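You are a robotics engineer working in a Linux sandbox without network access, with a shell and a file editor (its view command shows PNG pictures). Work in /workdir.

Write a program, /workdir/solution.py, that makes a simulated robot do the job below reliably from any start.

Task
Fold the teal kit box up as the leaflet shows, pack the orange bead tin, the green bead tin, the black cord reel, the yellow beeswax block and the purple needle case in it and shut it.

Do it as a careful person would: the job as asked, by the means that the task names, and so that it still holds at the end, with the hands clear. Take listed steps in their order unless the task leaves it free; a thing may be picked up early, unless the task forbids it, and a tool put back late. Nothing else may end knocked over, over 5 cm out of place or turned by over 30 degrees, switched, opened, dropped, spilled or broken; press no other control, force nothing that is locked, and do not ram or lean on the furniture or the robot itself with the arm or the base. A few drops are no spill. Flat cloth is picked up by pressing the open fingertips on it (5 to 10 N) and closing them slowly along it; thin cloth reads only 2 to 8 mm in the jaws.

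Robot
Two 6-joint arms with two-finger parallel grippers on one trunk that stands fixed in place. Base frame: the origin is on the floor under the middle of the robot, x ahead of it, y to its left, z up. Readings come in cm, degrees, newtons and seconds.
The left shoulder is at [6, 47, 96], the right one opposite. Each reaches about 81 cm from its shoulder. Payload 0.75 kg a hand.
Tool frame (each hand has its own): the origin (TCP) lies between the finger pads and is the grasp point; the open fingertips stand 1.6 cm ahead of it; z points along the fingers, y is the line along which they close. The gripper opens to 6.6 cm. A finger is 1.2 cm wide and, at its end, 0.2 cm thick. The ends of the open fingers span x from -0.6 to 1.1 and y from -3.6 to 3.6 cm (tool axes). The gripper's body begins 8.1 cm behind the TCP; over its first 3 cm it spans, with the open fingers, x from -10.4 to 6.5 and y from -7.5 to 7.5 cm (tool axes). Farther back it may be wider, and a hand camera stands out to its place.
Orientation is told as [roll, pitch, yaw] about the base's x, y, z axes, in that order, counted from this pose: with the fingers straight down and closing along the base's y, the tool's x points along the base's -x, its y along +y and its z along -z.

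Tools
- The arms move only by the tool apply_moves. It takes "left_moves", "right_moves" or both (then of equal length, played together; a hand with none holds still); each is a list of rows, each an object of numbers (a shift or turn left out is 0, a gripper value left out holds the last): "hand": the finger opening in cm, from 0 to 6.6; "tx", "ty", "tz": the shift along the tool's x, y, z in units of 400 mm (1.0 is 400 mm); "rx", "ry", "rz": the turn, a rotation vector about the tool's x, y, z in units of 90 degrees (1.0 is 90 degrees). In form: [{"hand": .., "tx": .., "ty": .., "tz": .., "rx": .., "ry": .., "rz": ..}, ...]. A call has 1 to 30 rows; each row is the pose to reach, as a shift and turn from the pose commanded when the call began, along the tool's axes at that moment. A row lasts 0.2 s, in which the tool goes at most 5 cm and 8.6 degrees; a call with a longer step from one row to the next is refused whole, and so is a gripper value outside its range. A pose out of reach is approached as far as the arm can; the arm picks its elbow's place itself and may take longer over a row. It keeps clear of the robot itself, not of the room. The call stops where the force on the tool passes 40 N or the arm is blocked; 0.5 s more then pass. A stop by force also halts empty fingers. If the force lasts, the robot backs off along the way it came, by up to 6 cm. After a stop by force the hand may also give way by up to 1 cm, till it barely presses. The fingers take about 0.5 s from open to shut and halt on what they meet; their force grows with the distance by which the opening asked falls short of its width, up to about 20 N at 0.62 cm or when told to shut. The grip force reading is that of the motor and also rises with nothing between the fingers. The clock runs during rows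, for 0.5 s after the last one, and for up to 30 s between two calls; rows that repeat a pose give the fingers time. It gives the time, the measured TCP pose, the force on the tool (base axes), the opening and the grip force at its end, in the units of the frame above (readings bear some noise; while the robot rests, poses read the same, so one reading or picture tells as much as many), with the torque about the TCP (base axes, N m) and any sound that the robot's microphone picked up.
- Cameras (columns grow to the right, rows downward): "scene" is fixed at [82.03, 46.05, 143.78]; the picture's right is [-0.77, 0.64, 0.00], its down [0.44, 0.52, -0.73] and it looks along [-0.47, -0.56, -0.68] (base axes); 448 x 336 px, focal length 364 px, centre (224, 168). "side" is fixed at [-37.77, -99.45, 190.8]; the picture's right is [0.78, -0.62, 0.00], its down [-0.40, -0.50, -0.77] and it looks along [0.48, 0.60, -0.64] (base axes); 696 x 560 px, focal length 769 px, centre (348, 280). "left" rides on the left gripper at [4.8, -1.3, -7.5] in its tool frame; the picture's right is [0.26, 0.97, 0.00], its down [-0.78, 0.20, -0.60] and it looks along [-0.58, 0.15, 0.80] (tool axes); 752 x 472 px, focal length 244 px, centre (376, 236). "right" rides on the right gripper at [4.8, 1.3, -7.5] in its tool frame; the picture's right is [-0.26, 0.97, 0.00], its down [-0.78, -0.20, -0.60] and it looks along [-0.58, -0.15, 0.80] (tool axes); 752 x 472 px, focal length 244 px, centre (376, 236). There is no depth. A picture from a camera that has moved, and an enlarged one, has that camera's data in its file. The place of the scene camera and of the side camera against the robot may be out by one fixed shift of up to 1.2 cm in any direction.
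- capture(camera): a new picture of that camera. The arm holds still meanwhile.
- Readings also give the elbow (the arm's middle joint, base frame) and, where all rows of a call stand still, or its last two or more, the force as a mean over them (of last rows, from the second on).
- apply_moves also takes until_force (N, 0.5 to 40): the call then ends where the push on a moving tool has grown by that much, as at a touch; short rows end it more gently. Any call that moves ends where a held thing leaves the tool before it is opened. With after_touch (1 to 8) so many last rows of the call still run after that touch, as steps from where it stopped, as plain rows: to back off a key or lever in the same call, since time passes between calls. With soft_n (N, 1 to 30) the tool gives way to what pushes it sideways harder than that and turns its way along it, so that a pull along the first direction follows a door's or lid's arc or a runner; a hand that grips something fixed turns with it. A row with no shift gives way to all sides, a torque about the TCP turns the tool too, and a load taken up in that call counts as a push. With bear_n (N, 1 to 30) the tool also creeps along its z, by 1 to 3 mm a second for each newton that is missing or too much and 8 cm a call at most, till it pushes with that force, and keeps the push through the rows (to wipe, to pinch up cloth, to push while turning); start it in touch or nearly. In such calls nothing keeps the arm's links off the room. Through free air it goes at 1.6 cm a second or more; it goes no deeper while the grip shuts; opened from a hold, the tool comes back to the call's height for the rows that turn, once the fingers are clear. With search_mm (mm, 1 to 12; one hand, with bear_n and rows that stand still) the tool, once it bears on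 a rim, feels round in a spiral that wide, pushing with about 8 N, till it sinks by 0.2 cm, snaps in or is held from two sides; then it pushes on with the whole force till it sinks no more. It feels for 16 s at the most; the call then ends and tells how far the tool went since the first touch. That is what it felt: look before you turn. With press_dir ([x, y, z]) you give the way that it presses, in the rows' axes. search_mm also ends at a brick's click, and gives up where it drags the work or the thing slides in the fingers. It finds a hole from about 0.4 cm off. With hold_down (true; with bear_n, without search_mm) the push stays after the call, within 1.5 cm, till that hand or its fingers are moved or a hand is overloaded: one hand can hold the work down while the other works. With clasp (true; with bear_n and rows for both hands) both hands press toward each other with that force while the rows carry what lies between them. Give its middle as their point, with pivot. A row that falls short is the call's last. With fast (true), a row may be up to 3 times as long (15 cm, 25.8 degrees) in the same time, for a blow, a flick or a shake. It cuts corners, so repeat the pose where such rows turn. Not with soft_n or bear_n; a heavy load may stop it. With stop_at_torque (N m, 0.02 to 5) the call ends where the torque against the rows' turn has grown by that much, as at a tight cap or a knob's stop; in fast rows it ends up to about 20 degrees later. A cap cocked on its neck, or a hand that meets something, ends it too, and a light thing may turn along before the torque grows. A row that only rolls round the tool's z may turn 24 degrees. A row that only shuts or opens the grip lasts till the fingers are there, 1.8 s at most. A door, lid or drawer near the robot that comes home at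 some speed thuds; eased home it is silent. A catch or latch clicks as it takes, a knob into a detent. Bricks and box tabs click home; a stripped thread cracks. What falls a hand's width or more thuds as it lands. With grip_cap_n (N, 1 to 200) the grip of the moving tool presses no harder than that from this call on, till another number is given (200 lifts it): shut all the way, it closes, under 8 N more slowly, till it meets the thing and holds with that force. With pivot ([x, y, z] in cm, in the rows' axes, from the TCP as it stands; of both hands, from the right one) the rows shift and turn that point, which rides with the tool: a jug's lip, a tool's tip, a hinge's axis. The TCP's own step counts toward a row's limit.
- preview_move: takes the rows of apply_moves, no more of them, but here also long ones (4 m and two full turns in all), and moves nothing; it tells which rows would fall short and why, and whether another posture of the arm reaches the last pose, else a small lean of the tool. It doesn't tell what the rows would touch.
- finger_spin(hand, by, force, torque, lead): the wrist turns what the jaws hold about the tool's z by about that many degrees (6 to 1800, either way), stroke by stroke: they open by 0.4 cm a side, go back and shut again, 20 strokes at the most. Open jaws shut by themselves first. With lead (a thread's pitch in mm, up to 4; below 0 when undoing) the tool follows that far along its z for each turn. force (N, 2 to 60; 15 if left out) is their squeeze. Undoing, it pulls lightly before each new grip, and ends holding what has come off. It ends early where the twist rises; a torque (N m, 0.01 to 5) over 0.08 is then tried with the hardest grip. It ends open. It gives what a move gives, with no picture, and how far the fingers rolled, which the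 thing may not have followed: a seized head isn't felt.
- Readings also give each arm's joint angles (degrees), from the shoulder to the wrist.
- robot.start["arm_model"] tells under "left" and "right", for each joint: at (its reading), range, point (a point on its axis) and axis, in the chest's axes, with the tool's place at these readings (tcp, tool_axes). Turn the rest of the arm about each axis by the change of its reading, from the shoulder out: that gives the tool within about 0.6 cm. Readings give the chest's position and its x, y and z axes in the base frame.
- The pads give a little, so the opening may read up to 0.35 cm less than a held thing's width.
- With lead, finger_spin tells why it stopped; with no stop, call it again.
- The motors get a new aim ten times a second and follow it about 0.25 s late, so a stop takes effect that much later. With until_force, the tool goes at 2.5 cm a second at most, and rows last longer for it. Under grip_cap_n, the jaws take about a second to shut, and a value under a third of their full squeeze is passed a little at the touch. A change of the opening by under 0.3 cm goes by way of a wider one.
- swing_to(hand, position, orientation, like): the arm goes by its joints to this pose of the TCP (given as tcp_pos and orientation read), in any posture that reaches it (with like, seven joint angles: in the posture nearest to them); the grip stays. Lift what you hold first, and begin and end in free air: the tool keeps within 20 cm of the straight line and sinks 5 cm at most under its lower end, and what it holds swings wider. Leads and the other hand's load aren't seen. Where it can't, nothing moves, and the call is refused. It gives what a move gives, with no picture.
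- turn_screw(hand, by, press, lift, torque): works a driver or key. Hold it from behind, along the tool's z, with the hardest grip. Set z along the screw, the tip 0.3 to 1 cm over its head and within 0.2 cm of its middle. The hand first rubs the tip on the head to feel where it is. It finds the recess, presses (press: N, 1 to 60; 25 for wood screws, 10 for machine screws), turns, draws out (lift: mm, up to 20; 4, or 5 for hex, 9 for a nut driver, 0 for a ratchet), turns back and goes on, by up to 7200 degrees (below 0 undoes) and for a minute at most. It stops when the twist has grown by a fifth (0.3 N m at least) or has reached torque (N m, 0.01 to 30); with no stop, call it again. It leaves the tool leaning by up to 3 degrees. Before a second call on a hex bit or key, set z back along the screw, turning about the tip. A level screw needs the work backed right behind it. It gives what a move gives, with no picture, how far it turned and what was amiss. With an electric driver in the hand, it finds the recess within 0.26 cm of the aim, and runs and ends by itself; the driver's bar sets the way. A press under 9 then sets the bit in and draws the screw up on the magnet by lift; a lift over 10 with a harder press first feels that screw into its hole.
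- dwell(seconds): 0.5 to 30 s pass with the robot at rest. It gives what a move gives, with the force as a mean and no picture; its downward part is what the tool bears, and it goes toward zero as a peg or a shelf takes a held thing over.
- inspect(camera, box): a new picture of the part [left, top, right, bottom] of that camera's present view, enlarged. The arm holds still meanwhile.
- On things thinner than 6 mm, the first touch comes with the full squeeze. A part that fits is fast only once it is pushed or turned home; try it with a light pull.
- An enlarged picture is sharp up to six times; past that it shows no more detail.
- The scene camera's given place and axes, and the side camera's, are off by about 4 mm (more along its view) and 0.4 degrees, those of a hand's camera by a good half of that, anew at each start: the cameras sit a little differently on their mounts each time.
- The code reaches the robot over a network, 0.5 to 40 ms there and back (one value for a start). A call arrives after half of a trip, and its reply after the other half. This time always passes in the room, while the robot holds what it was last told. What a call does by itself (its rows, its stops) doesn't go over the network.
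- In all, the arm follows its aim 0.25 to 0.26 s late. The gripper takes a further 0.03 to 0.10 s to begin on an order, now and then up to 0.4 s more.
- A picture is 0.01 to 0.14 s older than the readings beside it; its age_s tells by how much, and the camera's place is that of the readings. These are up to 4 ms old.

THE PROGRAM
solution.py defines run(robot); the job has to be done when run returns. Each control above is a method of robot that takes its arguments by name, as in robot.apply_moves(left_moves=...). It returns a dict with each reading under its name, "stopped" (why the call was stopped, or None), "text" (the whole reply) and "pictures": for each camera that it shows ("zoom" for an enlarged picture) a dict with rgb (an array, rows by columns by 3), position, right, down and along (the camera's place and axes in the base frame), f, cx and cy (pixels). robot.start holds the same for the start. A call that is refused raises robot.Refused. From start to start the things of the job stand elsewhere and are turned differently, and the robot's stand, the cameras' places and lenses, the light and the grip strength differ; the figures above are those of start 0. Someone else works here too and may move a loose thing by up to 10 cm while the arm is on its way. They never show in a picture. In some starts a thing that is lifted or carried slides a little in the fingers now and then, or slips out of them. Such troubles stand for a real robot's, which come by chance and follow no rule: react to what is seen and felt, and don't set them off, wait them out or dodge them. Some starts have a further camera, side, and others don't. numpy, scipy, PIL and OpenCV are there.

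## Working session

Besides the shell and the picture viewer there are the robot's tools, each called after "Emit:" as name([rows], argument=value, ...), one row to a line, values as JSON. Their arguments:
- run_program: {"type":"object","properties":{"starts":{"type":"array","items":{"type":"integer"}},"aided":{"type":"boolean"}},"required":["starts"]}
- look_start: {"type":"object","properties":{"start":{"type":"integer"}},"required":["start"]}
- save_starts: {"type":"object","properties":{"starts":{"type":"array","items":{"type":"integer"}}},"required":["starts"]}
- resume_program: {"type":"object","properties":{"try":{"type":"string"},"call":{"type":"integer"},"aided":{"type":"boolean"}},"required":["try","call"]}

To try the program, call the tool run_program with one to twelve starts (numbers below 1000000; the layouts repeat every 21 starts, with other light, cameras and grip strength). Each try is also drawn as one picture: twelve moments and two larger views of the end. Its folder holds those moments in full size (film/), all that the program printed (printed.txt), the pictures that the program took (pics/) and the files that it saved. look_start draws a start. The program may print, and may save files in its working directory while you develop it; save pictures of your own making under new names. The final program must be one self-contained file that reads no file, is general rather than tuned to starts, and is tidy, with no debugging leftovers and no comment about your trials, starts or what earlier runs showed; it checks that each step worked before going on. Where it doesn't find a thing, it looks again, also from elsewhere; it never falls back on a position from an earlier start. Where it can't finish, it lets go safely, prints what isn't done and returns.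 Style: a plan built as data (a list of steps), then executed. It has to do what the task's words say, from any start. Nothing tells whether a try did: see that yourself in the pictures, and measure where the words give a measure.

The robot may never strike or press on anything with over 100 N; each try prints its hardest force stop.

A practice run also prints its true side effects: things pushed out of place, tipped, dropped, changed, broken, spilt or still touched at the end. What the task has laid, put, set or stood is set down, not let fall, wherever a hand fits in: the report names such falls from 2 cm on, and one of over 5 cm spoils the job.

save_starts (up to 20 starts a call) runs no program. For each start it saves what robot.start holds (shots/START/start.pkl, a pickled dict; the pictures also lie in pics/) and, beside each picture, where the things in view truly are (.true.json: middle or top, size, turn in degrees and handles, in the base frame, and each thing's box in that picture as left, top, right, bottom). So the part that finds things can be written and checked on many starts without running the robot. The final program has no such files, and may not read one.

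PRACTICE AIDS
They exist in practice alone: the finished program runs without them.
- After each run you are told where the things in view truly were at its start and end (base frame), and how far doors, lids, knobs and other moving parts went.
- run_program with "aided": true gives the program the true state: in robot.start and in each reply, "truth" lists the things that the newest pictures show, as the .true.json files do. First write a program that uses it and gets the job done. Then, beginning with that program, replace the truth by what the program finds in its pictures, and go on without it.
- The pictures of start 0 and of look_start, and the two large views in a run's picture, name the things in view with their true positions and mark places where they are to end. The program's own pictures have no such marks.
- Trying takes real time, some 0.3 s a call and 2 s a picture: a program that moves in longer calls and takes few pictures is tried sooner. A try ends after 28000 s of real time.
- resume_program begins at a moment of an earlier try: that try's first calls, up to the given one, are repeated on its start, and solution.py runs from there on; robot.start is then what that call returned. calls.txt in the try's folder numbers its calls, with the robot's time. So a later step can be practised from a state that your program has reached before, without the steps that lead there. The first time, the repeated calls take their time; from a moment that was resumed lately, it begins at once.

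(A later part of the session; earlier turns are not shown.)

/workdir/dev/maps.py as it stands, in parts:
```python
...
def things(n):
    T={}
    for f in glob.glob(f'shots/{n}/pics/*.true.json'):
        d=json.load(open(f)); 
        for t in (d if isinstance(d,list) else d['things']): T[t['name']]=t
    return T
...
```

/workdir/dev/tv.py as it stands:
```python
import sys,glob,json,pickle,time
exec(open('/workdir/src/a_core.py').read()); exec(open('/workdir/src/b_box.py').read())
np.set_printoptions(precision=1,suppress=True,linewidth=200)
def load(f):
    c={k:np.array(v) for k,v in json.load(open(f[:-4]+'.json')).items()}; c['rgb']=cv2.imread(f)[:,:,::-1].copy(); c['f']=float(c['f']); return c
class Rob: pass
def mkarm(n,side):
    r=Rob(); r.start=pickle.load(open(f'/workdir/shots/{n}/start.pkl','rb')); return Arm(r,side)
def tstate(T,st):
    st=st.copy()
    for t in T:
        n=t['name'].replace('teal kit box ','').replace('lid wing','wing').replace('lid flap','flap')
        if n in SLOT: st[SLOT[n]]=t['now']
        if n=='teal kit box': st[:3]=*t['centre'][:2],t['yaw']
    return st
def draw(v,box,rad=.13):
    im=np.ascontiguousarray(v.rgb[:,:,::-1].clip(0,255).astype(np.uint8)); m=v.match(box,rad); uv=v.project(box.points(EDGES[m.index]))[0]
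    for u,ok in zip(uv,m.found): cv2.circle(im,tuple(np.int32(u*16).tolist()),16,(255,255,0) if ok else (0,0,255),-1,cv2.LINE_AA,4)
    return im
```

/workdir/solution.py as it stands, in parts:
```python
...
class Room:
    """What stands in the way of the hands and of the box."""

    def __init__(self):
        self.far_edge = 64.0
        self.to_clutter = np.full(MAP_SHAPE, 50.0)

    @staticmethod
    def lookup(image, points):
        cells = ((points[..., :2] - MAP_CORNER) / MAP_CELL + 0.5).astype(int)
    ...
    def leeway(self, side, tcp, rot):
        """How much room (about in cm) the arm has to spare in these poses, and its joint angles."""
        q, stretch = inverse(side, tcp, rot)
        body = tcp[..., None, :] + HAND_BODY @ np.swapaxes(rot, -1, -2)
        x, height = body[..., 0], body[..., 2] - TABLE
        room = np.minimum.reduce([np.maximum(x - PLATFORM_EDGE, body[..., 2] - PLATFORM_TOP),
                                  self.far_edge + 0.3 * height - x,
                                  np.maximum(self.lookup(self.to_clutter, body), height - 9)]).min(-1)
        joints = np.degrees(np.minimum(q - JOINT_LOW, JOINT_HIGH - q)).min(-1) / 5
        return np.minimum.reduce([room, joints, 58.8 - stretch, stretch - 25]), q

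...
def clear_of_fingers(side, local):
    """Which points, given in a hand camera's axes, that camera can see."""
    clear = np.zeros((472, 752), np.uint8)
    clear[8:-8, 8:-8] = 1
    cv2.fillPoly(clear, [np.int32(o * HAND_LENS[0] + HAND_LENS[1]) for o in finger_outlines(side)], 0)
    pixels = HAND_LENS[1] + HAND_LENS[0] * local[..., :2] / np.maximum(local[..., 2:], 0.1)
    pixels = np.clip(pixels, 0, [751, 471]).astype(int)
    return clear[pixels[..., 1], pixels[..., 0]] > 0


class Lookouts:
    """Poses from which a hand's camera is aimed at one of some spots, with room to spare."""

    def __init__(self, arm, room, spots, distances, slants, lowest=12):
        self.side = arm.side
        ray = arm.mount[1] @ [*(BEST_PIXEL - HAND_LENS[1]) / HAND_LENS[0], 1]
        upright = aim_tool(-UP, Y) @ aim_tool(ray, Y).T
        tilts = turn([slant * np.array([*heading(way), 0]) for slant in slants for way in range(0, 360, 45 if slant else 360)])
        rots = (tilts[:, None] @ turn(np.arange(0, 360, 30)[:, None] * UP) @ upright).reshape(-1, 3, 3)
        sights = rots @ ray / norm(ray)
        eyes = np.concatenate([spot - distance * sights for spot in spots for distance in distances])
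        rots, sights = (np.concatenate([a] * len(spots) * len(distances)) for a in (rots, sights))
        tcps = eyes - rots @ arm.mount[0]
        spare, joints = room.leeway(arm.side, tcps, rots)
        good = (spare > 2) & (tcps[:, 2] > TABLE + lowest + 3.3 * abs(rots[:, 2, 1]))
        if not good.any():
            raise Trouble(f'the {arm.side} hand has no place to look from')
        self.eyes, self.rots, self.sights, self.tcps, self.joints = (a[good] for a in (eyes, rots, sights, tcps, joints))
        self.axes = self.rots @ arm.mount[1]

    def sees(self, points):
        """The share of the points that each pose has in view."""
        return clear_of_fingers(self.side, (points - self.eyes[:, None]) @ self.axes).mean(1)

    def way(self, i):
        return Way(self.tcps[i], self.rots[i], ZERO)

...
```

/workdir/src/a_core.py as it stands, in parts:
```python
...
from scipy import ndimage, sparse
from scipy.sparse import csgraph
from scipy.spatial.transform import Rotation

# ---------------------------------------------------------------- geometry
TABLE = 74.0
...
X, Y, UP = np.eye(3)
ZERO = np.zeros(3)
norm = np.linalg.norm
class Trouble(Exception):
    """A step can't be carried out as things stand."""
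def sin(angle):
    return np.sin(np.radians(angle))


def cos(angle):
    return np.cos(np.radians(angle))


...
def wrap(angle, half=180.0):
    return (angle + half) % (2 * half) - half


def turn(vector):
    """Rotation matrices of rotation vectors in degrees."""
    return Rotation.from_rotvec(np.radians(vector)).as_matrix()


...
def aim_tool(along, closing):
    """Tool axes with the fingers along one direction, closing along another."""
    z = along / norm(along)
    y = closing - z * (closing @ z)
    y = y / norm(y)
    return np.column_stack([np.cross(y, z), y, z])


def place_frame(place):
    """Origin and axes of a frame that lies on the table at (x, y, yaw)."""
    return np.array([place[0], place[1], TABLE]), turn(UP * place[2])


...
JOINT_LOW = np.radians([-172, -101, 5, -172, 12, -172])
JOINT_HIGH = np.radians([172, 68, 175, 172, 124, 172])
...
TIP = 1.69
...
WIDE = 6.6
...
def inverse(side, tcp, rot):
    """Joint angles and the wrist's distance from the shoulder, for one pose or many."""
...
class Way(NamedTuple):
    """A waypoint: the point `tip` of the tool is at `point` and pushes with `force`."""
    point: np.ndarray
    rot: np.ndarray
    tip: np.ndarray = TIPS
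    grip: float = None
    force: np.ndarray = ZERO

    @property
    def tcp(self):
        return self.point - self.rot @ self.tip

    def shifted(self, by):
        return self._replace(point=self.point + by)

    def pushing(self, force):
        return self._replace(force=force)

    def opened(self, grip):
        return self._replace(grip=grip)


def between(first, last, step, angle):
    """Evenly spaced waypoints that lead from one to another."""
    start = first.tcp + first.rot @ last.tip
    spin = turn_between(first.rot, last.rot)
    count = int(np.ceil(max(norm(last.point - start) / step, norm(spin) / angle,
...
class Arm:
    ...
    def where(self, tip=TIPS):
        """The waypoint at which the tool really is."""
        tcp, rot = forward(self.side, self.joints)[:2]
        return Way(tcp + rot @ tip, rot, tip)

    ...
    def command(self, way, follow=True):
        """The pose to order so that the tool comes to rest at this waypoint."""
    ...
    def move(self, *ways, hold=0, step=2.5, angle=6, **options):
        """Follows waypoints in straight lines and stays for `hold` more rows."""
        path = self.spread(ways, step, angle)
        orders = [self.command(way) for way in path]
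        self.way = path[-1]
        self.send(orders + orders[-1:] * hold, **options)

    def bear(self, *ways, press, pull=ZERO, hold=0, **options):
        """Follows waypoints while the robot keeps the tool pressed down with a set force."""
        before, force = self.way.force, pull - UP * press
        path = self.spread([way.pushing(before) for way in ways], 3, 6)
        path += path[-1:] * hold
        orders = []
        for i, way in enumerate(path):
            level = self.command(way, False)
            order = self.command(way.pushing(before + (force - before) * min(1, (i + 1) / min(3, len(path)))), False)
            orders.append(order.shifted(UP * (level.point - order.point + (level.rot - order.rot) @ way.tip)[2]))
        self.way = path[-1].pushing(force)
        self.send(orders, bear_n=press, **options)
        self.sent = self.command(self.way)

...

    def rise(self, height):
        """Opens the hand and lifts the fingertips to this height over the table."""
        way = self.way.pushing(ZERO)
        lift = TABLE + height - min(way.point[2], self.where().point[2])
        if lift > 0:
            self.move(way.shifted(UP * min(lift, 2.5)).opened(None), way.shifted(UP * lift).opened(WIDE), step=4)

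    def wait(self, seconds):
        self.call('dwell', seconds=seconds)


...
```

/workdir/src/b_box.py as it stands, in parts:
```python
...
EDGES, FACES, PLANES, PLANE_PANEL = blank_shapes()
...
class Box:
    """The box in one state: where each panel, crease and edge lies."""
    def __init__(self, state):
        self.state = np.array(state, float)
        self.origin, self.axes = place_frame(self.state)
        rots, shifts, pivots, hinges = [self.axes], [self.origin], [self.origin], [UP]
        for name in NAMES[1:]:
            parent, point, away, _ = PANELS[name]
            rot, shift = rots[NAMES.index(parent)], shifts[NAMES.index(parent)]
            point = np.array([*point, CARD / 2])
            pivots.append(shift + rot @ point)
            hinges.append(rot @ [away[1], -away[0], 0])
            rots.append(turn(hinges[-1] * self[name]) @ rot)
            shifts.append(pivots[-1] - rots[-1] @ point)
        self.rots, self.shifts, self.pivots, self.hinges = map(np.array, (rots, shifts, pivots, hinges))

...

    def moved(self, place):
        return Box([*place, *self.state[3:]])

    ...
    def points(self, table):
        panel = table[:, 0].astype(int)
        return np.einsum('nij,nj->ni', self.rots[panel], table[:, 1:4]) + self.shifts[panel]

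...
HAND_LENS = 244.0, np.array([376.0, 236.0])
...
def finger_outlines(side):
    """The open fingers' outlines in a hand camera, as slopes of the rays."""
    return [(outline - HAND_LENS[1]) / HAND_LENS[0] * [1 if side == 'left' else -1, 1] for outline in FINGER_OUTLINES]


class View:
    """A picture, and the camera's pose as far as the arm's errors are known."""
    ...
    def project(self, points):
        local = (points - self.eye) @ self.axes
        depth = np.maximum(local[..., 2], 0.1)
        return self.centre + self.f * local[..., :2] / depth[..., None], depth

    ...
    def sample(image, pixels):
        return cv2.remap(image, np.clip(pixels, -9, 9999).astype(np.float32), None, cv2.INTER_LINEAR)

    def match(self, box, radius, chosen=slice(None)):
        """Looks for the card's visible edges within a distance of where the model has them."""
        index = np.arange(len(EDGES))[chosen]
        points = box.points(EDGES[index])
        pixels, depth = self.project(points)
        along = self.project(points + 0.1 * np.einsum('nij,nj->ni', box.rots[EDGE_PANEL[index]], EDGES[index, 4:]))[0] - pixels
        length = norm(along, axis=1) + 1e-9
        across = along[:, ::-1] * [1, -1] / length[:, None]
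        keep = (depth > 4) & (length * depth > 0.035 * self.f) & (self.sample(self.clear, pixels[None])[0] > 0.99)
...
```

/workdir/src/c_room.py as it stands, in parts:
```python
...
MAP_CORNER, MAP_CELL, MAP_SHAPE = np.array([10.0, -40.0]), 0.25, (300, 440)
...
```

View /workdir/pics/m.png

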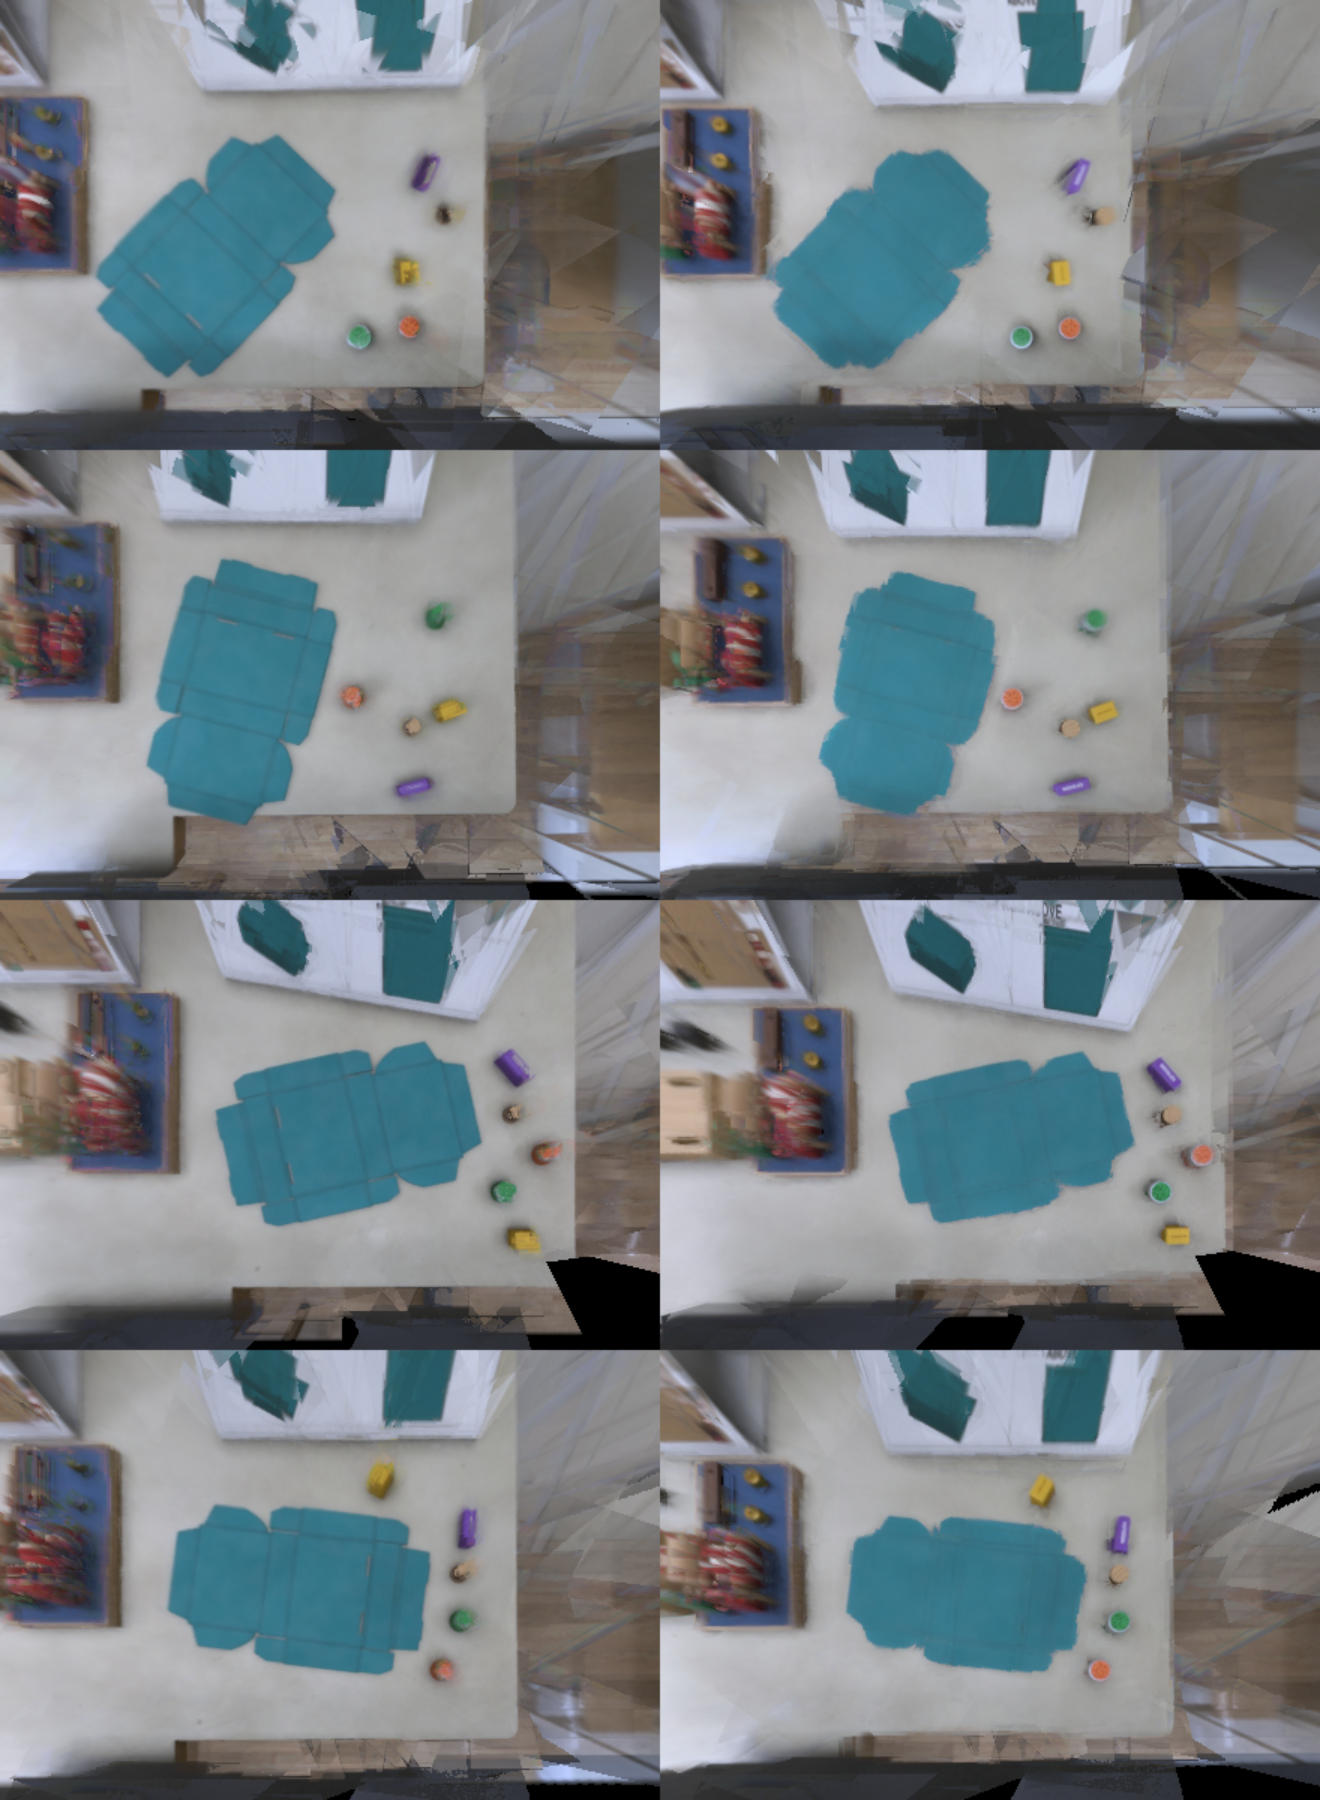

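```bash
cd /workdir && cat > dev/t4.py <<'E'
exec(open('/workdir/dev/tv.py').read()); exec(open('/workdir/src/c_room.py').read())
src=open('dev/maps.py').read().split("if __name__")[0]; exec(src)
np.set_printoptions(precision=2)
D={}
for n in (4,7,8,18):
    er,st,_=pickle.load(open(f'runs/077_start{n}/cal.pkl','rb')); arms={}
    for s,e in zip(('left','right'),er): arms[s]=mkarm(n,s); arms[s].errors=e
    box=Box(st); T=things(n); tb=T['teal kit box']; dy=st[2]-tb['yaw']
    G=np.dstack([*(np.mgrid[:300,:440]*.25+MAP_CORNER[:,None,None]),np.full(MAP_SHAPE,TABLE)])
    cells=((box.points(FACES)[:,:2]-MAP_CORNER)/.25).astype(int); m=np.ones(MAP_SHAPE,bool); m[cells[:,0].clip(0,299),cells[:,1]]=0; d=ndimage.distance_transform_edt(m)*.25
    ring=(d>2)&(d<5)
    for f in sorted(glob.glob(f'runs/077_start{n}/pics/*.png')):
        s=f.split('_')[-1][:-4]
        if s not in arms: continue
        v=View(load(f),arms[s]); px,dep=v.project(G); c=v.sample(v.rgb,px); ok=(v.sample(v.clear,px)>.99)&(dep>5)
        if (ok&ring).sum()<300: continue
        t=np.median(c[ok&ring],0)
        def add(k,c):
            r=np.log((c+8)/(t+8)); D.setdefault(k,[]).append([r[0]-r[1],r[2]-r[1],r.max()])
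        for cc in c[ok&ring][::400]: add('table',cc)
        for cc in c[ok&(d<.1)][::40]: add('teal',cc)
        for k,o in T.items():
            if not any(w in k for w in('bead tin','cord reel','beeswax','needle case')): continue
            p=turn(UP*dy)@(np.array(o['centre'])-[*tb['centre'][:2],0])+[*st[:2],o['size'][2]/2]
            g=p+np.dstack([*np.mgrid[-.5:.6:.25,-.5:.6:.25],np.zeros((5,5))]); q,dp=v.project(g)
            if (v.sample(v.clear,q)>.99).all() and dp.min()>5 and dp.max()<40: add(k,np.median(v.sample(v.rgb,q).reshape(-1,3),0))
for k,a in D.items(): a=np.array(a); print(k,len(a),*np.percentile(a,[4,25,50,75,96],axis=0).T)
E
python3 -W ignore dev/t4.py | cut -c1-600
```

```text
table 866 [-0.02 -0.    0.    0.01  0.07] [-0.04 -0.01  0.    0.01  0.04] [-0.29 -0.04  0.    0.04  0.11]
teal 779 [-0.75 -0.71 -0.68 -0.65 -0.42] [0.11 0.13 0.14 0.15 0.16] [-0.36 -0.24 -0.2  -0.16 -0.11]
black cord reel 20 [0.13 0.14 0.14 0.15 0.16] [-0.19 -0.18 -0.17 -0.16 -0.14] [-0.06 -0.03 -0.01  0.02  0.04]
yellow beeswax block 22 [0.16 0.16 0.17 0.18 0.19] [-0.88 -0.85 -0.84 -0.75 -0.69] [0.03 0.06 0.09 0.12 0.16]
purple needle case 21 [0.09 0.12 0.13 0.15 0.19] [0.36 0.4  0.44 0.47 0.52] [0.02 0.05 0.08 0.12 0.16]
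orange bead tin 25 [0.27 0.5  0.56 0.57 0.63] [-0.46 -0.38 -0.33 -0.25  0.04] [0.06 0.07 0.1  0.13 0.21]
green bead tin 22 [-0.85 -0.8  -0.74 -0.63 -0.3 ] [-0.46 -0.43 -0.41 -0.32 -0.04] [-0.37 -0.29 -0.25 -0.18 -0.05]
```

```bash
cd /workdir && f=$(ls runs/0[2-7]*/pics/*zoom*.json | grep -v true | tail -1); echo $f; cat $f; python3 -c "
import cv2;print(cv2.imread('${f%.json}.png').shape)"; grep -n "def zoom" -A8 dev/*.py | cut -c1-260 | head -14; cat start0/pics/000_scene.json; grep -n "def truth" -A8 dev/lib0.py | cut -c1-200; python3 -c "
import pickle;d=pickle.load(open('shots/3/start.pkl','rb'));print([k for k in d])"
```

```text
runs/057_start9/pics/753_zoom.json
{"position": [14.91, -63.39, 135.76], "right": [0.9029, -0.4299, 0.0], "down": [-0.2543, -0.534, -0.8064], "along": [0.3467, 0.728, -0.5914], "f": 1325.6, "cx": 267.1, "cy": 73.2, "age_s": 0.056}(336, 448, 3)
dev/lib0.py:51:    def zoom(s,c,P,rad):
dev/lib0.py-52-        pic=s.r.start['pictures'][c]; d=np.array(P)-pic['position']; z=d@pic['along']
dev/lib0.py-53-        u=pic['cx']+pic['f']*(d@pic['right'])/z; v=pic['cy']+pic['f']*(d@pic['down'])/z; k=pic['f']*rad/z
dev/lib0.py-54-        H,W=pic['rgb'].shape[:2]; kx=k*W/H
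dev/lib0.py-55-        u=np.clip(u,kx,W-kx); v=np.clip(v,k,H-k)
dev/lib0.py-56-        return s.note(s.r.inspect(camera=c,box=[int(u-kx),int(v-k),int(u+kx),int(v+k)]),'zoom')
dev/lib0.py-57-    def save(s): pickle.dump(LOG,open('log.pkl','wb'))
dev/lib0.py-58-def truth(r): return {t['name'].replace('teal kit box ',''):t for t in r.get('truth',[])}
dev/lib0.py-59-def boxframe(T):
{"position": [82.03, 46.05, 143.78], "right": [-0.7674, 0.6412, 0.0], "down": [0.4379, 0.5241, -0.7304], "along": [-0.4683, -0.5605, -0.683], "f": 364.3, "cx": 224.0, "cy": 168.0, "age_s": 0.127}58:def truth(r): return {t['name'].replace('teal kit box ',''):t for t in r.get('truth',[])}
59-def boxframe(T):
60-    b=T['teal kit box']; return np.array([b['centre'][0],b['centre'][1],74.0]),rv([0,0,b['yaw']])
61-SH={'left side':'LS','right side':'RS','left front ear':'LF','right front ear':'RF','left back ear':'LB','right back ear':'RB','front wall':'FW','wall top':'WT','inner wall':'IW','back wall':'BW','
62-def angs(r):
63-    T=truth(r); s=' '.join('%s%.0f'%(v,T[k]['now']) for k,v in SH.items() if k in T and abs(T[k]['now'])>0.5 and v not in MUTE)
64-    if 'teal kit box' in T: b=T['teal kit box']; s+=' | %s y%s t%s'%(b['centre'],b['yaw'],b['tilt'])
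65-    return s
66-def toolR(z,y):
['stopped', 'text', 'time', 'left_tcp_pos', 'left_orientation', 'left_contact_force', 'left_wrist_torque', 'left_gripper_width', 'left_gripper_force', 'left_joint angles', 'left_elbow', 'right_tcp_pos', 'right_orientation', 'right_contact_force', 'right_wrist_torque', 'right_gripper_width', 'right_gripper_force', 'right_joint angles', 'right_elbow', 'chest position', 'chest axes', 'pictures', 'arm_model']
```

```bash
cd /workdir && python3 - <<'E'
import re
s=open('src/a_core.py').read()
s=s.replace("from scipy.sparse import csgraph\n","from scipy.sparse import csgraph\nfrom scipy.spatial import KDTree\n")
s=s.replace('''def place_frame(place):
    """Origin and axes of a frame that lies on the table at (x, y, yaw)."""
    return np.array([place[0], place[1], TABLE]), turn(UP * place[2])
''','''def level(angle):
    return np.array([cos(angle), sin(angle), 0])


def on_table(place, height=0.0):
    return np.array([place[0], place[1], TABLE + height])


def densify(table, steps):
    """Rows between those of a table, so that no column changes by more than its step."""
    table, rows = np.array(table, float), []
    for first, last in zip(table, table[1:]):
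        count = int(np.ceil(max(abs(last - first) / steps)))
        rows += list(np.linspace(first, last, count + 1)[:-1])
    return rows + [table[-1]]
''')
s=s.replace('''    def opened(self, grip):
        return self._replace(grip=grip)
''','''    def opened(self, grip):
        return self._replace(grip=grip)

    def placed(self, place):
        """This waypoint when what it belongs to is moved from the origin to (x, y, yaw)."""
        axes = turn(UP * place[2])
        return self._replace(point=axes @ self.point + [place[0], place[1], 0], rot=axes @ self.rot)
''')
s=s.replace('''            level = self.command(way, False)
            order = self.command(way.pushing(before + (force - before) * min(1, (i + 1) / min(3, len(path)))), False)
            orders.append(order.shifted(UP * (level.point - order.point + (level.rot - order.rot) @ way.tip)[2]))''','''            plain = self.command(way, False)
            order = self.command(way.pushing(before + (force - before) * min(1, (i + 1) / min(3, len(path)))), False)
            orders.append(order.shifted(UP * (plain.point - order.point + (plain.rot - order.rot) @ way.tip)[2]))''')
a=s.index('    def rise(self, height):'); b=s.index('    def wait(self')
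s=s[:a]+'''    def rise(self, height):
        """Lets go, lifts the fingertips to this height over the table and opens the hand."""
        way = self.way.pushing(ZERO).opened(min(WIDE, self.width + 0.9))
        lift = max(0, TABLE + height - way.point[2])
        self.move(way, way.shifted(UP * lift * 0.7), way.shifted(UP * lift).opened(WIDE),
                  step=3, hold=1, grip_cap_n=200)

'''+s[b:]
open('src/a_core.py','w').write(s)
s=open('src/b_box.py').read()
s=s.replace("self.origin, self.axes = place_frame(self.state)","self.origin, self.axes = on_table(self.state), turn(UP * self.state[2])")
s=s.replace('''    def moved(self, place):''','''    @property
    def place(self):
        return self.state[:3]

    def moved(self, place):''')
s=s.replace('''    def match(self, box, radius''','''    def colours(self, points):
        """The colours at a grid of points; not a number where they can't be seen."""
        pixels, depth = self.project(points)
        seen = (self.sample(self.clear, pixels) > 0.99) & (depth > 5)
        return np.where(seen[..., None], self.sample(self.rgb, pixels) + 8, np.nan)

    def match(self, box, radius''')
open('src/b_box.py','w').write(s)
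E
cat > src/c_room.py <<'E'


# ---------------------------------------------------------------- seeing the table and the things

class Thing(NamedTuple):
    """Its hue and vividness are the angle and length of its tint; the slot is its place in the box."""
    name: str
    length: float
    width: float
    height: float
    hue: tuple
    vivid: tuple
    slot: tuple

    @property
    def radius(self):
        return self.length / 2 if self.length == self.width else np.hypot(self.length, self.width) / 2


THINGS = [Thing('yellow beeswax block', 4.0, 2.8, 1.8, (-79, 12), (0.45, 3), (-3.7, -2.0, 0)),
          Thing('purple needle case', 5.8, 2.0, 1.7, (66, 20), (0.25, 3), (3.0, -2.0, 0)),
          Thing('orange bead tin', 3.7, 3.7, 2.0, (-22, 20), (0.3, 3), (-4.1, 2.2, 90)),
          Thing('green bead tin', 3.7, 3.7, 2.0, (-153, 14), (0.3, 3), (4.1, 2.2, 90)),
          Thing('black cord reel', 3.0, 3.0, 2.2, (-50, 15), (0.13, 0.4), (0, 2.5, 0))]


def grid_points(corner, shape, cell, height):
    xs, ys = np.mgrid[:shape[0], :shape[1]] * cell
    return np.dstack([xs + corner[0], ys + corner[1], np.full(shape, TABLE + height)])


class TopView:
    """Pictures merged into one from straight above, in colours relative to the bare table's."""

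    def __init__(self, views, points, bare):
        layers = [np.full(points.shape, np.nan)]
        for view in views:
            table = view.colours(bare[None])[0]
            if np.isfinite(table[:, 0]).sum() > 15:
                layers.append(np.log(view.colours(points) / np.nanmedian(table, 0)))
        count = np.isfinite(layers).sum(0)
        logs = np.nan_to_num(np.take_along_axis(np.sort(layers, 0), count[None] // 2, 0)[0])
        tint = logs[..., 0] - logs[..., 1] + 1j * (logs[..., 2] - logs[..., 1])
        self.points, self.seen = points, count[..., 0] > 0
        self.hue, self.vivid, self.light = np.degrees(np.angle(tint)), abs(tint), logs.max(2)
        self.teal = (abs(wrap(self.hue - 168)) < 16) & (self.vivid > 0.1)
        self.odd = (self.vivid > 0.11) | (self.light < -0.7)

    def like(self, thing):
        in_range = (self.vivid > thing.vivid[0]) & (self.vivid < thing.vivid[1]) & (self.light > -0.9)
        return np.exp(-0.5 * (wrap(self.hue - thing.hue[0]) / thing.hue[1]) ** 2) * in_range


def disc(outer, inner=-1.0):
    size = int(outer)
    distance = np.hypot(*np.mgrid[-size:size + 1, -size:size + 1])
    kernel = (distance <= outer) & (distance > inner)
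    return kernel / kernel.sum()


def spot_thing(thing, top, allowed):
    """Where a patch of the thing's colour and size stands alone, if anywhere."""
    cell = top.points[1, 0, 0] - top.points[0, 0, 0]
    like, ring = top.like(thing), disc((thing.radius + 1.3) / cell, (thing.radius + 0.5) / cell)
    score = cv2.filter2D(like, -1, disc(thing.width * 0.42 / cell))
    score = allowed * (score - cv2.filter2D(like + 0.7 * (top.odd & ~top.teal), -1, ring))
    if score.max() < 0.22:
        return None
    best = ndimage.label(score > 0.85 * score.max())[0]
    return top.points[best == best.flat[score.argmax()]].mean(0)[:2]


def measure_thing(thing, view, near, bare):
    """A thing's middle and the direction of its length, from its outline in a close picture."""
    top = TopView([view], grid_points(near - 6, (120, 120), 0.1, thing.height / 2), bare)
    distance = norm(top.points[..., :2] - near, axis=2)
    solid = ndimage.binary_fill_holes(top.odd & ~top.teal & (distance < thing.radius + 1.5))
    labels = ndimage.label(ndimage.binary_opening(solid, disc(4) > 0))[0]
    votes = np.bincount(labels.ravel(), (distance < thing.width / 2).ravel())[1:]
    if not votes.any():
        return None
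    blob = labels == votes.argmax() + 1
    middle, sides, angle = cv2.minAreaRect(top.points[blob][:, :2].astype(np.float32))
    fits = all(-0.6 < seen - true < 2.0 for seen, true in zip(sorted(sides), (thing.width, thing.length)))
    if not fits or not top.seen[ndimage.binary_dilation(blob, iterations=2)].all():
        return None
    if max(THINGS, key=lambda other: top.like(other)[blob].sum()) is not thing:
        return None
    return np.array([*middle, angle + 90 * (sides[1] > sides[0])])


# ---------------------------------------------------------------- the room

def block(xs, ys, zs):
    return [(x, y, z) for x in xs for y in ys for z in zs]


HAND_BODY = np.array(block((-2.7, 1.9), (-7.6, 7.6), (-7.1, -9.9)) + block((6.6,), (-3.3, 3.3), (-6.8,))
                     + block((-11.9,), (-2.7, 2.7), (-9.2, -13.6)) + block((-4.3, 2.5), (0,), (-16, -23)))
WHOLE_HAND = np.concatenate([HAND_BODY, block((0,), (-3.4, 0, 3.4), (TIP, -1)) + block((0,), (-5.5, 0, 5.5), (-4, -7))
                             + block((-9, -6, 4), (-2.7, 2.7), (-8,))])
PLATFORM_EDGE, PLATFORM_TOP, MAST_FRONT = 20.3, 83.3, 13.0
LEAFLET_SLOPE, CLUTTER_HEIGHT = 0.3, 9.0
MAP_CORNER, MAP_CELL, MAP_SHAPE = np.array([10.0, -40.0]), 0.25, (300, 440)
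MAP_POINTS = grid_points(MAP_CORNER, MAP_SHAPE, MAP_CELL, 0)


def lookup(image, points):
    cells = ((points[..., :2] - MAP_CORNER) / MAP_CELL + 0.5).astype(int)
    return image[np.clip(cells[..., 0], 0, MAP_SHAPE[0] - 1), np.clip(cells[..., 1], 0, MAP_SHAPE[1] - 1)]


def distance_to(points, others):
    return KDTree(others[:, :2]).query(points[..., :2])[0]


class Room:
    """What stands in the way of the hands and of the box."""

    def __init__(self):
        self.to_clutter, self.far_edge = np.full(MAP_SHAPE, 50.0), np.full(MAP_SHAPE, 63.0)
        self.bare = None

    def chart(self, views, box):
        """Maps the bare table and whatever large stands on it behind the box and to its left."""
        x, y = MAP_POINTS[..., 0], MAP_POINTS[..., 1]
        to_box = distance_to(MAP_POINTS, box.points(FACES))
        top = TopView(views, MAP_POINTS, MAP_POINTS[(to_box > 2.5) & (to_box < 5.5) & (x > 25)][::9])
        odd = (top.odd | ~top.seen) & (to_box > 1.8)
        labels = ndimage.label(ndimage.binary_closing(odd & ((x > 63) | (x > 28) & (y > 22)), iterations=2))[0]
        clutter = (np.bincount(labels.ravel()) * MAP_CELL ** 2 > 45)[labels] & (labels > 0)
        self.to_clutter = ndimage.distance_transform_edt(~clutter) * MAP_CELL
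        edge = np.where(clutter & (x > 60), x, 76).min(0)
        self.far_edge = np.tile(ndimage.minimum_filter1d(edge, int(10 / MAP_CELL)), (MAP_SHAPE[0], 1))
        self.bare = MAP_POINTS[~odd & (x > 25) & (x < 62) & (y > -24) & (self.to_clutter > 2)][::23]

    def leeway(self, side, tcp, rot):
        """How much room (about in cm) the arm has to spare in these poses, and its joint angles."""
        q, stretch = inverse(side, tcp, rot)
        body = tcp[..., None, :] + HAND_BODY @ np.swapaxes(rot, -1, -2)
        x, height = body[..., 0], body[..., 2] - TABLE
        room = np.minimum.reduce([np.maximum(x - PLATFORM_EDGE, body[..., 2] - PLATFORM_TOP), x - MAST_FRONT,
                                  lookup(self.far_edge, body) + LEAFLET_SLOPE * height - x,
                                  np.maximum(lookup(self.to_clutter, body) - 1, height - CLUTTER_HEIGHT)]).min(-1)
        joints = np.degrees(np.minimum(q - JOINT_LOW, JOINT_HIGH - q)).min(-1) / 5
        return np.minimum.reduce([room, joints, 58.8 - stretch, stretch - 25]), q

    def leeway_at(self, side, ways, places):
        """The least leeway along waypoints that belong to something at the origin, at each place of it."""
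        axes, origins = turn(places[:, 2:] * UP), places * [1, 1, 0]
        least, joints = np.full(len(places), 9.0), np.full((len(places), 6), np.nan)
        for way in ways:
            i = np.flatnonzero(least > -2)
            if len(i):
                room, q = self.leeway(side, origins[i] + axes[i] @ way.tcp, axes[i] @ way.rot)
                least[i] = np.minimum(least[i], np.where((abs(q - joints[i]) > 2.6).any(1), -9, room))
                joints[i] = q
        return least

    def clearance(self, side, tcps, rots, box, floor=3.0):
        """The leeway in each pose of a way through free air, over the table's things and the box."""
        room, q = self.leeway(side, tcps, rots)
        hand = tcps[:, None] + WHOLE_HAND @ np.swapaxes(rots, -1, -2)
        room = np.minimum(room, hand[..., 2].min(1) - TABLE - floor)
        if box:
            room = np.minimum(room, KDTree(box.points(FACES)).query(hand)[0].min(1) - 1.2)
        return np.where(abs(np.diff(q, axis=0, prepend=q[:1])).max(1) > 2.6, -9, room)

    def gap_at(self, box, places):
        """How far the card stays from the clutter and the robot with the box at each place."""
        outline = box.moved(ZERO).points(EDGES[::11])
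        points = outline @ np.swapaxes(turn(places[:, 2:] * UP), 1, 2) + (places * [1, 1, 0])[:, None]
        nearest = np.where(outline[:, 2] > TABLE + 2, PLATFORM_EDGE + 1, MAST_FRONT - 4)
        return np.minimum(lookup(self.to_clutter, points), points[..., 0] - nearest).min(1)


# ---------------------------------------------------------------- looking

BEST_PIXEL = np.array([376.0, 120.0])
HAND_PICTURE = np.array([752, 472])


def clear_of_fingers(side, local):
    """Which points, given in a hand camera's axes, that camera can see."""
    clear = np.zeros(HAND_PICTURE[::-1], np.uint8)
    clear[8:-8, 8:-8] = 1
    cv2.fillPoly(clear, [np.int32(o * HAND_LENS[0] + HAND_LENS[1]) for o in finger_outlines(side)], 0)
    pixels = HAND_LENS[1] + HAND_LENS[0] * local[..., :2] / np.maximum(local[..., 2:], 0.1)
    pixels = np.clip(pixels, 0, HAND_PICTURE - 1).astype(int)
    return clear[pixels[..., 1], pixels[..., 0]] > 0


def zoom_box(arm, points):
    """The part of a hand camera's picture that just holds these points."""
    way = arm.where(ZERO)
    local = (points - way.point - way.rot @ arm.mount[0]) @ way.rot @ arm.mount[1]
    pixels = np.clip(HAND_LENS[1] + HAND_LENS[0] * local[:, :2] / np.maximum(local[:, 2:], 0.1), 0, HAND_PICTURE)
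    half = HAND_PICTURE * np.clip(((np.ptp(pixels, axis=0) + 50) / HAND_PICTURE).max(), 0.35, 0.99) / 2
    middle = np.clip((pixels.min(0) + pixels.max(0)) / 2, half, HAND_PICTURE - half)
    return [int(value) for value in (*(middle - half), *(middle + half))]


class Lookouts:
    """Poses from which a hand's camera is aimed at one of some spots, with room to spare."""

    def __init__(self, arm, room, box, spots, distances, slants):
        self.arm = arm
        ray = arm.mount[1] @ [*(BEST_PIXEL - HAND_LENS[1]) / HAND_LENS[0], 1]
        upright = aim_tool(-UP, Y) @ aim_tool(ray, Y).T
        tilts = turn([slant * level(way) for slant in slants for way in range(0, 360, 45 if slant else 360)])
        rots = (tilts[:, None] @ turn(np.arange(0, 360, 30)[:, None] * UP) @ upright).reshape(-1, 3, 3)
        sights = rots @ ray / norm(ray)
        eyes = np.concatenate([spot - distance * sights for spot in spots for distance in distances])
        rots, sights = (np.concatenate([a] * len(spots) * len(distances)) for a in (rots, sights))
        tcps = eyes - rots @ arm.mount[0]
        spare, joints = room.leeway(arm.side, tcps, rots)
        hand = tcps[:, None] + WHOLE_HAND @ np.swapaxes(rots, -1, -2)
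        good = (spare > 2) & (hand[..., 2].min(1) > TABLE + 9)
        if box:
            good &= KDTree(box.points(FACES)).query(hand)[0].min(1) > 4
        if not good.any():
            raise Trouble(f'the {arm.side} hand has no place to look from')
        self.eyes, self.rots, self.sights, self.tcps, self.joints = (a[good] for a in (eyes, rots, sights, tcps, joints))

    def sees(self, points):
        """Which of the points each pose has in view."""
        return clear_of_fingers(self.arm.side, (points - self.eyes[:, None]) @ (self.rots @ self.arm.mount[1]))

    @property
    def effort(self):
        return abs(self.joints - self.arm.joints).max(1)

    def way(self, i):
        return Way(self.tcps[i], self.rots[i], ZERO)
E
cat > dev/t5.py <<'E'
exec(open('/workdir/dev/tv.py').read()); exec(open('/workdir/src/c_room.py').read())
exec(open('dev/maps.py').read().split("if __name__")[0])
out=[]
for n in (4,7,8,18):
    er,st,_=pickle.load(open(f'runs/077_start{n}/cal.pkl','rb')); arms={}
    for s,e in zip(('left','right'),er): arms[s]=mkarm(n,s); arms[s].errors=e
    box=Box(st); views=[View(load(f),arms[f.split('_')[-1][:-4]]) for f in sorted(glob.glob(f'runs/077_start{n}/pics/*.png')) if f.split('_')[-1][:-4] in arms]
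    t=time.time(); room=Room(); room.chart(views,box); top=TopView(views,MAP_POINTS+UP*1.9,room.bare); T=things(n); print(time.time()-t)
    im=np.dstack([top.odd*90+(room.to_clutter==0)*100,(room.to_clutter==0)*100+top.teal*100,(MAP_POINTS[...,0]>room.far_edge)*150]).astype(np.uint8)
    for th in THINGS:
        p=spot_thing(th,top,(room.to_clutter>2)&(MAP_POINTS[...,0]>22)); print(n,th.name,None if p is None else p-T[th.name]['centre'][:2],end=' ')
        if p is None: print(); continue
        cv2.circle(im,tuple(np.int32((p-MAP_CORNER)*4)[::-1].tolist()),3,(255,255,255),-1)
        for v in views:
            d=np.append(p,TABLE)-v.eye
            if norm(d)<42 and -d[2]/norm(d)>.85:
                m=measure_thing(th,v,p,room.bare); print('-' if m is None else np.append(m[:2]-p,wrap(m[2]-T[th.name]['yaw'],90)*(th.length!=th.width)),end=' ')
        print()
    out.append(im[::-1,::-1])
cv2.imwrite('pics/m.png',np.vstack([np.hstack(out[:2]),np.hstack(out[2:])]))
E
python3 dev/t5.py
```

```text
0.8489644527435303
4 yellow beeswax block [0.7 0.6] - - - - [-0.2 -0.1  0.3] 
4 purple needle case [-0.2  0.6] - 
4 orange bead tin None 
4 green bead tin None 
4 black cord reel [ 15.2 -35.7] 
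0.8030846118927002
7 yellow beeswax block [-0.9  0.2] - - - - - [ 0.1 -0.2  0.6] [ 0.  -0.   1.8] 
7 purple needle case [-0.5 -0.6] [-0.3  0.7  0. ] [-0.4  0.6  0.5] - - [-0.2  0.4  0. ] - [-0.6  0.8  0.7] 
7 orange bead tin [-0.6 -0. ] - - - - - - - 
7 green bead tin [-0.6 -0. ] - 
7 black cord reel [-0.8  0. ] - - - - - [0.  0.1 0. ] - 
0.7055323123931885
8 yellow beeswax block None 
8 purple needle case [-1.5 -1.2] - [1.7 0.9 0.5] 
8 orange bead tin [-17.7  22.7] - - - - - - - 
8 green bead tin None 
8 black cord reel None 
0.6450448036193848
18 yellow beeswax block [-0.5  0.3] 
18 purple needle case [-1.2  0.2] - - [ 1.4 -0.3  0. ] 
18 orange bead tin None 
18 green bead tin None 
18 black cord reel [-1.7 -3.8] - - - - 
```

View /workdir/pics/m.png

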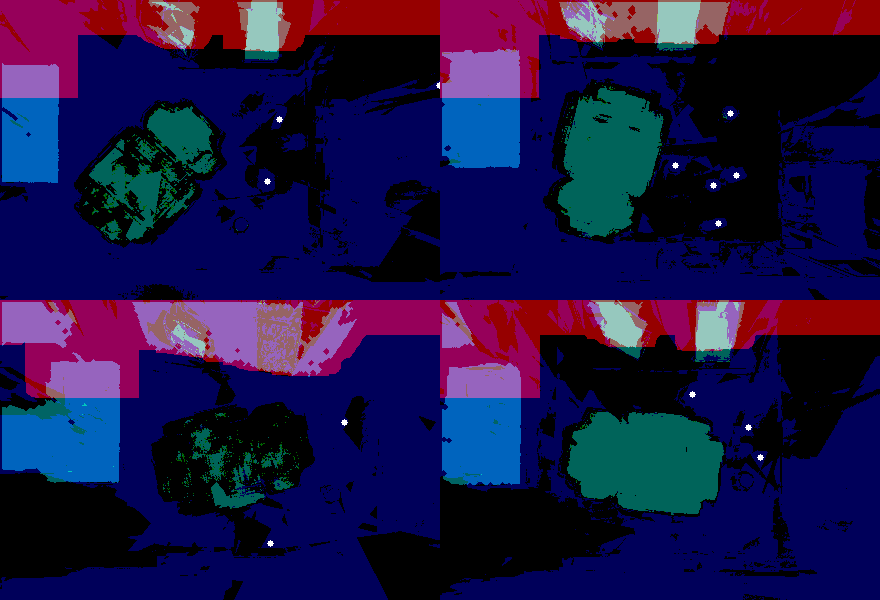

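```bash
cd /workdir && python3 - <<'E'
s=open('src/c_room.py').read()
s=s.replace("        self.bare = None\n","        self.table = None\n")
s=s.replace("        odd = (top.odd | ~top.seen) & (to_box > 1.8)\n","        white = (top.vivid > 0.06) & (abs(top.hue - 105) < 50)\n        odd = (top.odd | white | ~top.seen) & (to_box > 1.8)\n")
s=s.replace("""        self.bare = MAP_POINTS[~odd & (x > 25) & (x < 62) & (y > -24) & (self.to_clutter > 2)][::23]
""","""        self.table = MAP_POINTS[~odd & (x > 25) & (x < 62) & (y > -24) & (self.to_clutter > 2)][::23]

    def bare(self, box):
        \"\"\"Points of the table that the box doesn't cover.\"\"\"
        return self.table[distance_to(self.table, box.points(FACES)) > 4]
""")
open('src/c_room.py','w').write(s)
s=open('dev/t5.py').read().replace('room.bare','room.bare(box)')
open('dev/t5.py','w').write(s)
E
python3 dev/t5.py
```

```text
0.9112222194671631
4 yellow beeswax block [0.4 0.6] [ 0.2 -0.5 -1.2] - - - [ 0.1 -0.2  0.7] 
4 purple needle case [0.3 0.4] - 
4 orange bead tin [0.4 0.1] [ 0.  0. -0.] [-0.1  0.2  0. ] - - [ 0.  0. -0.] - 
4 green bead tin [0.4 0.1] - - [ 0.2  0.1 -0. ] - - [-0.1  0.1  0. ] 
4 black cord reel [0.5 0. ] - [ 0.   0.5 -0. ] 
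0.8435416221618652
7 yellow beeswax block [-0.9  0.2] - - - - - [ 0.1 -0.2  0.6] [ 0.  -0.1 -0.3] 
7 purple needle case [-0.5 -0.4] [-0.3  0.6  0. ] [-0.4  0.5  0. ] - - [-0.1  0.3  0. ] - [-0.5  0.7  0.5] 
7 orange bead tin [-0.8  0. ] - - [-0.1  0.1  0. ] - [-0.1  0.   0. ] - - 
7 green bead tin [-0.7  0. ] - 
7 black cord reel [-0.8  0.1] [-0.2 -0.1  0. ] - [ 0.1 -0.   0. ] - - [0. 0. 0.] - 
0.6392691135406494
8 yellow beeswax block [0.8 0.5] - - - 
8 purple needle case [-0.1  0.8] - 
8 orange bead tin [ 0.7 -0.4] [-0.1  0.5  0. ] - - 
8 green bead tin [0.4 0. ] [0.1 0.1 0. ] - [-0.4 -0.2  0. ] - - - 
8 black cord reel [ 0.6 -0.1] - [ 0.1 -0.  -0. ] 
0.7882905006408691
18 yellow beeswax block [-0.6 -0.2] 
18 purple needle case [-0.3  0.3] - - [ 0.7 -0.4  0. ] 
18 orange bead tin [ 0.2 -0.3] - [ 0.1  0.2 -0. ] - - - [-0.  -0.2 -0. ] [ 0.1  0.  -0. ] - 
18 green bead tin [ 0.4 -0.3] [ 0.5  0.1 -0. ] - [-0.1  0.1  0. ] - [-0.2 -0.3 -0. ] [ 0.1 -0.1 -0. ] [-0.4  0.1  0. ] 
18 black cord reel [ 0.1 -0.3] - - - [ 0.1  0.1 -0. ] 
```

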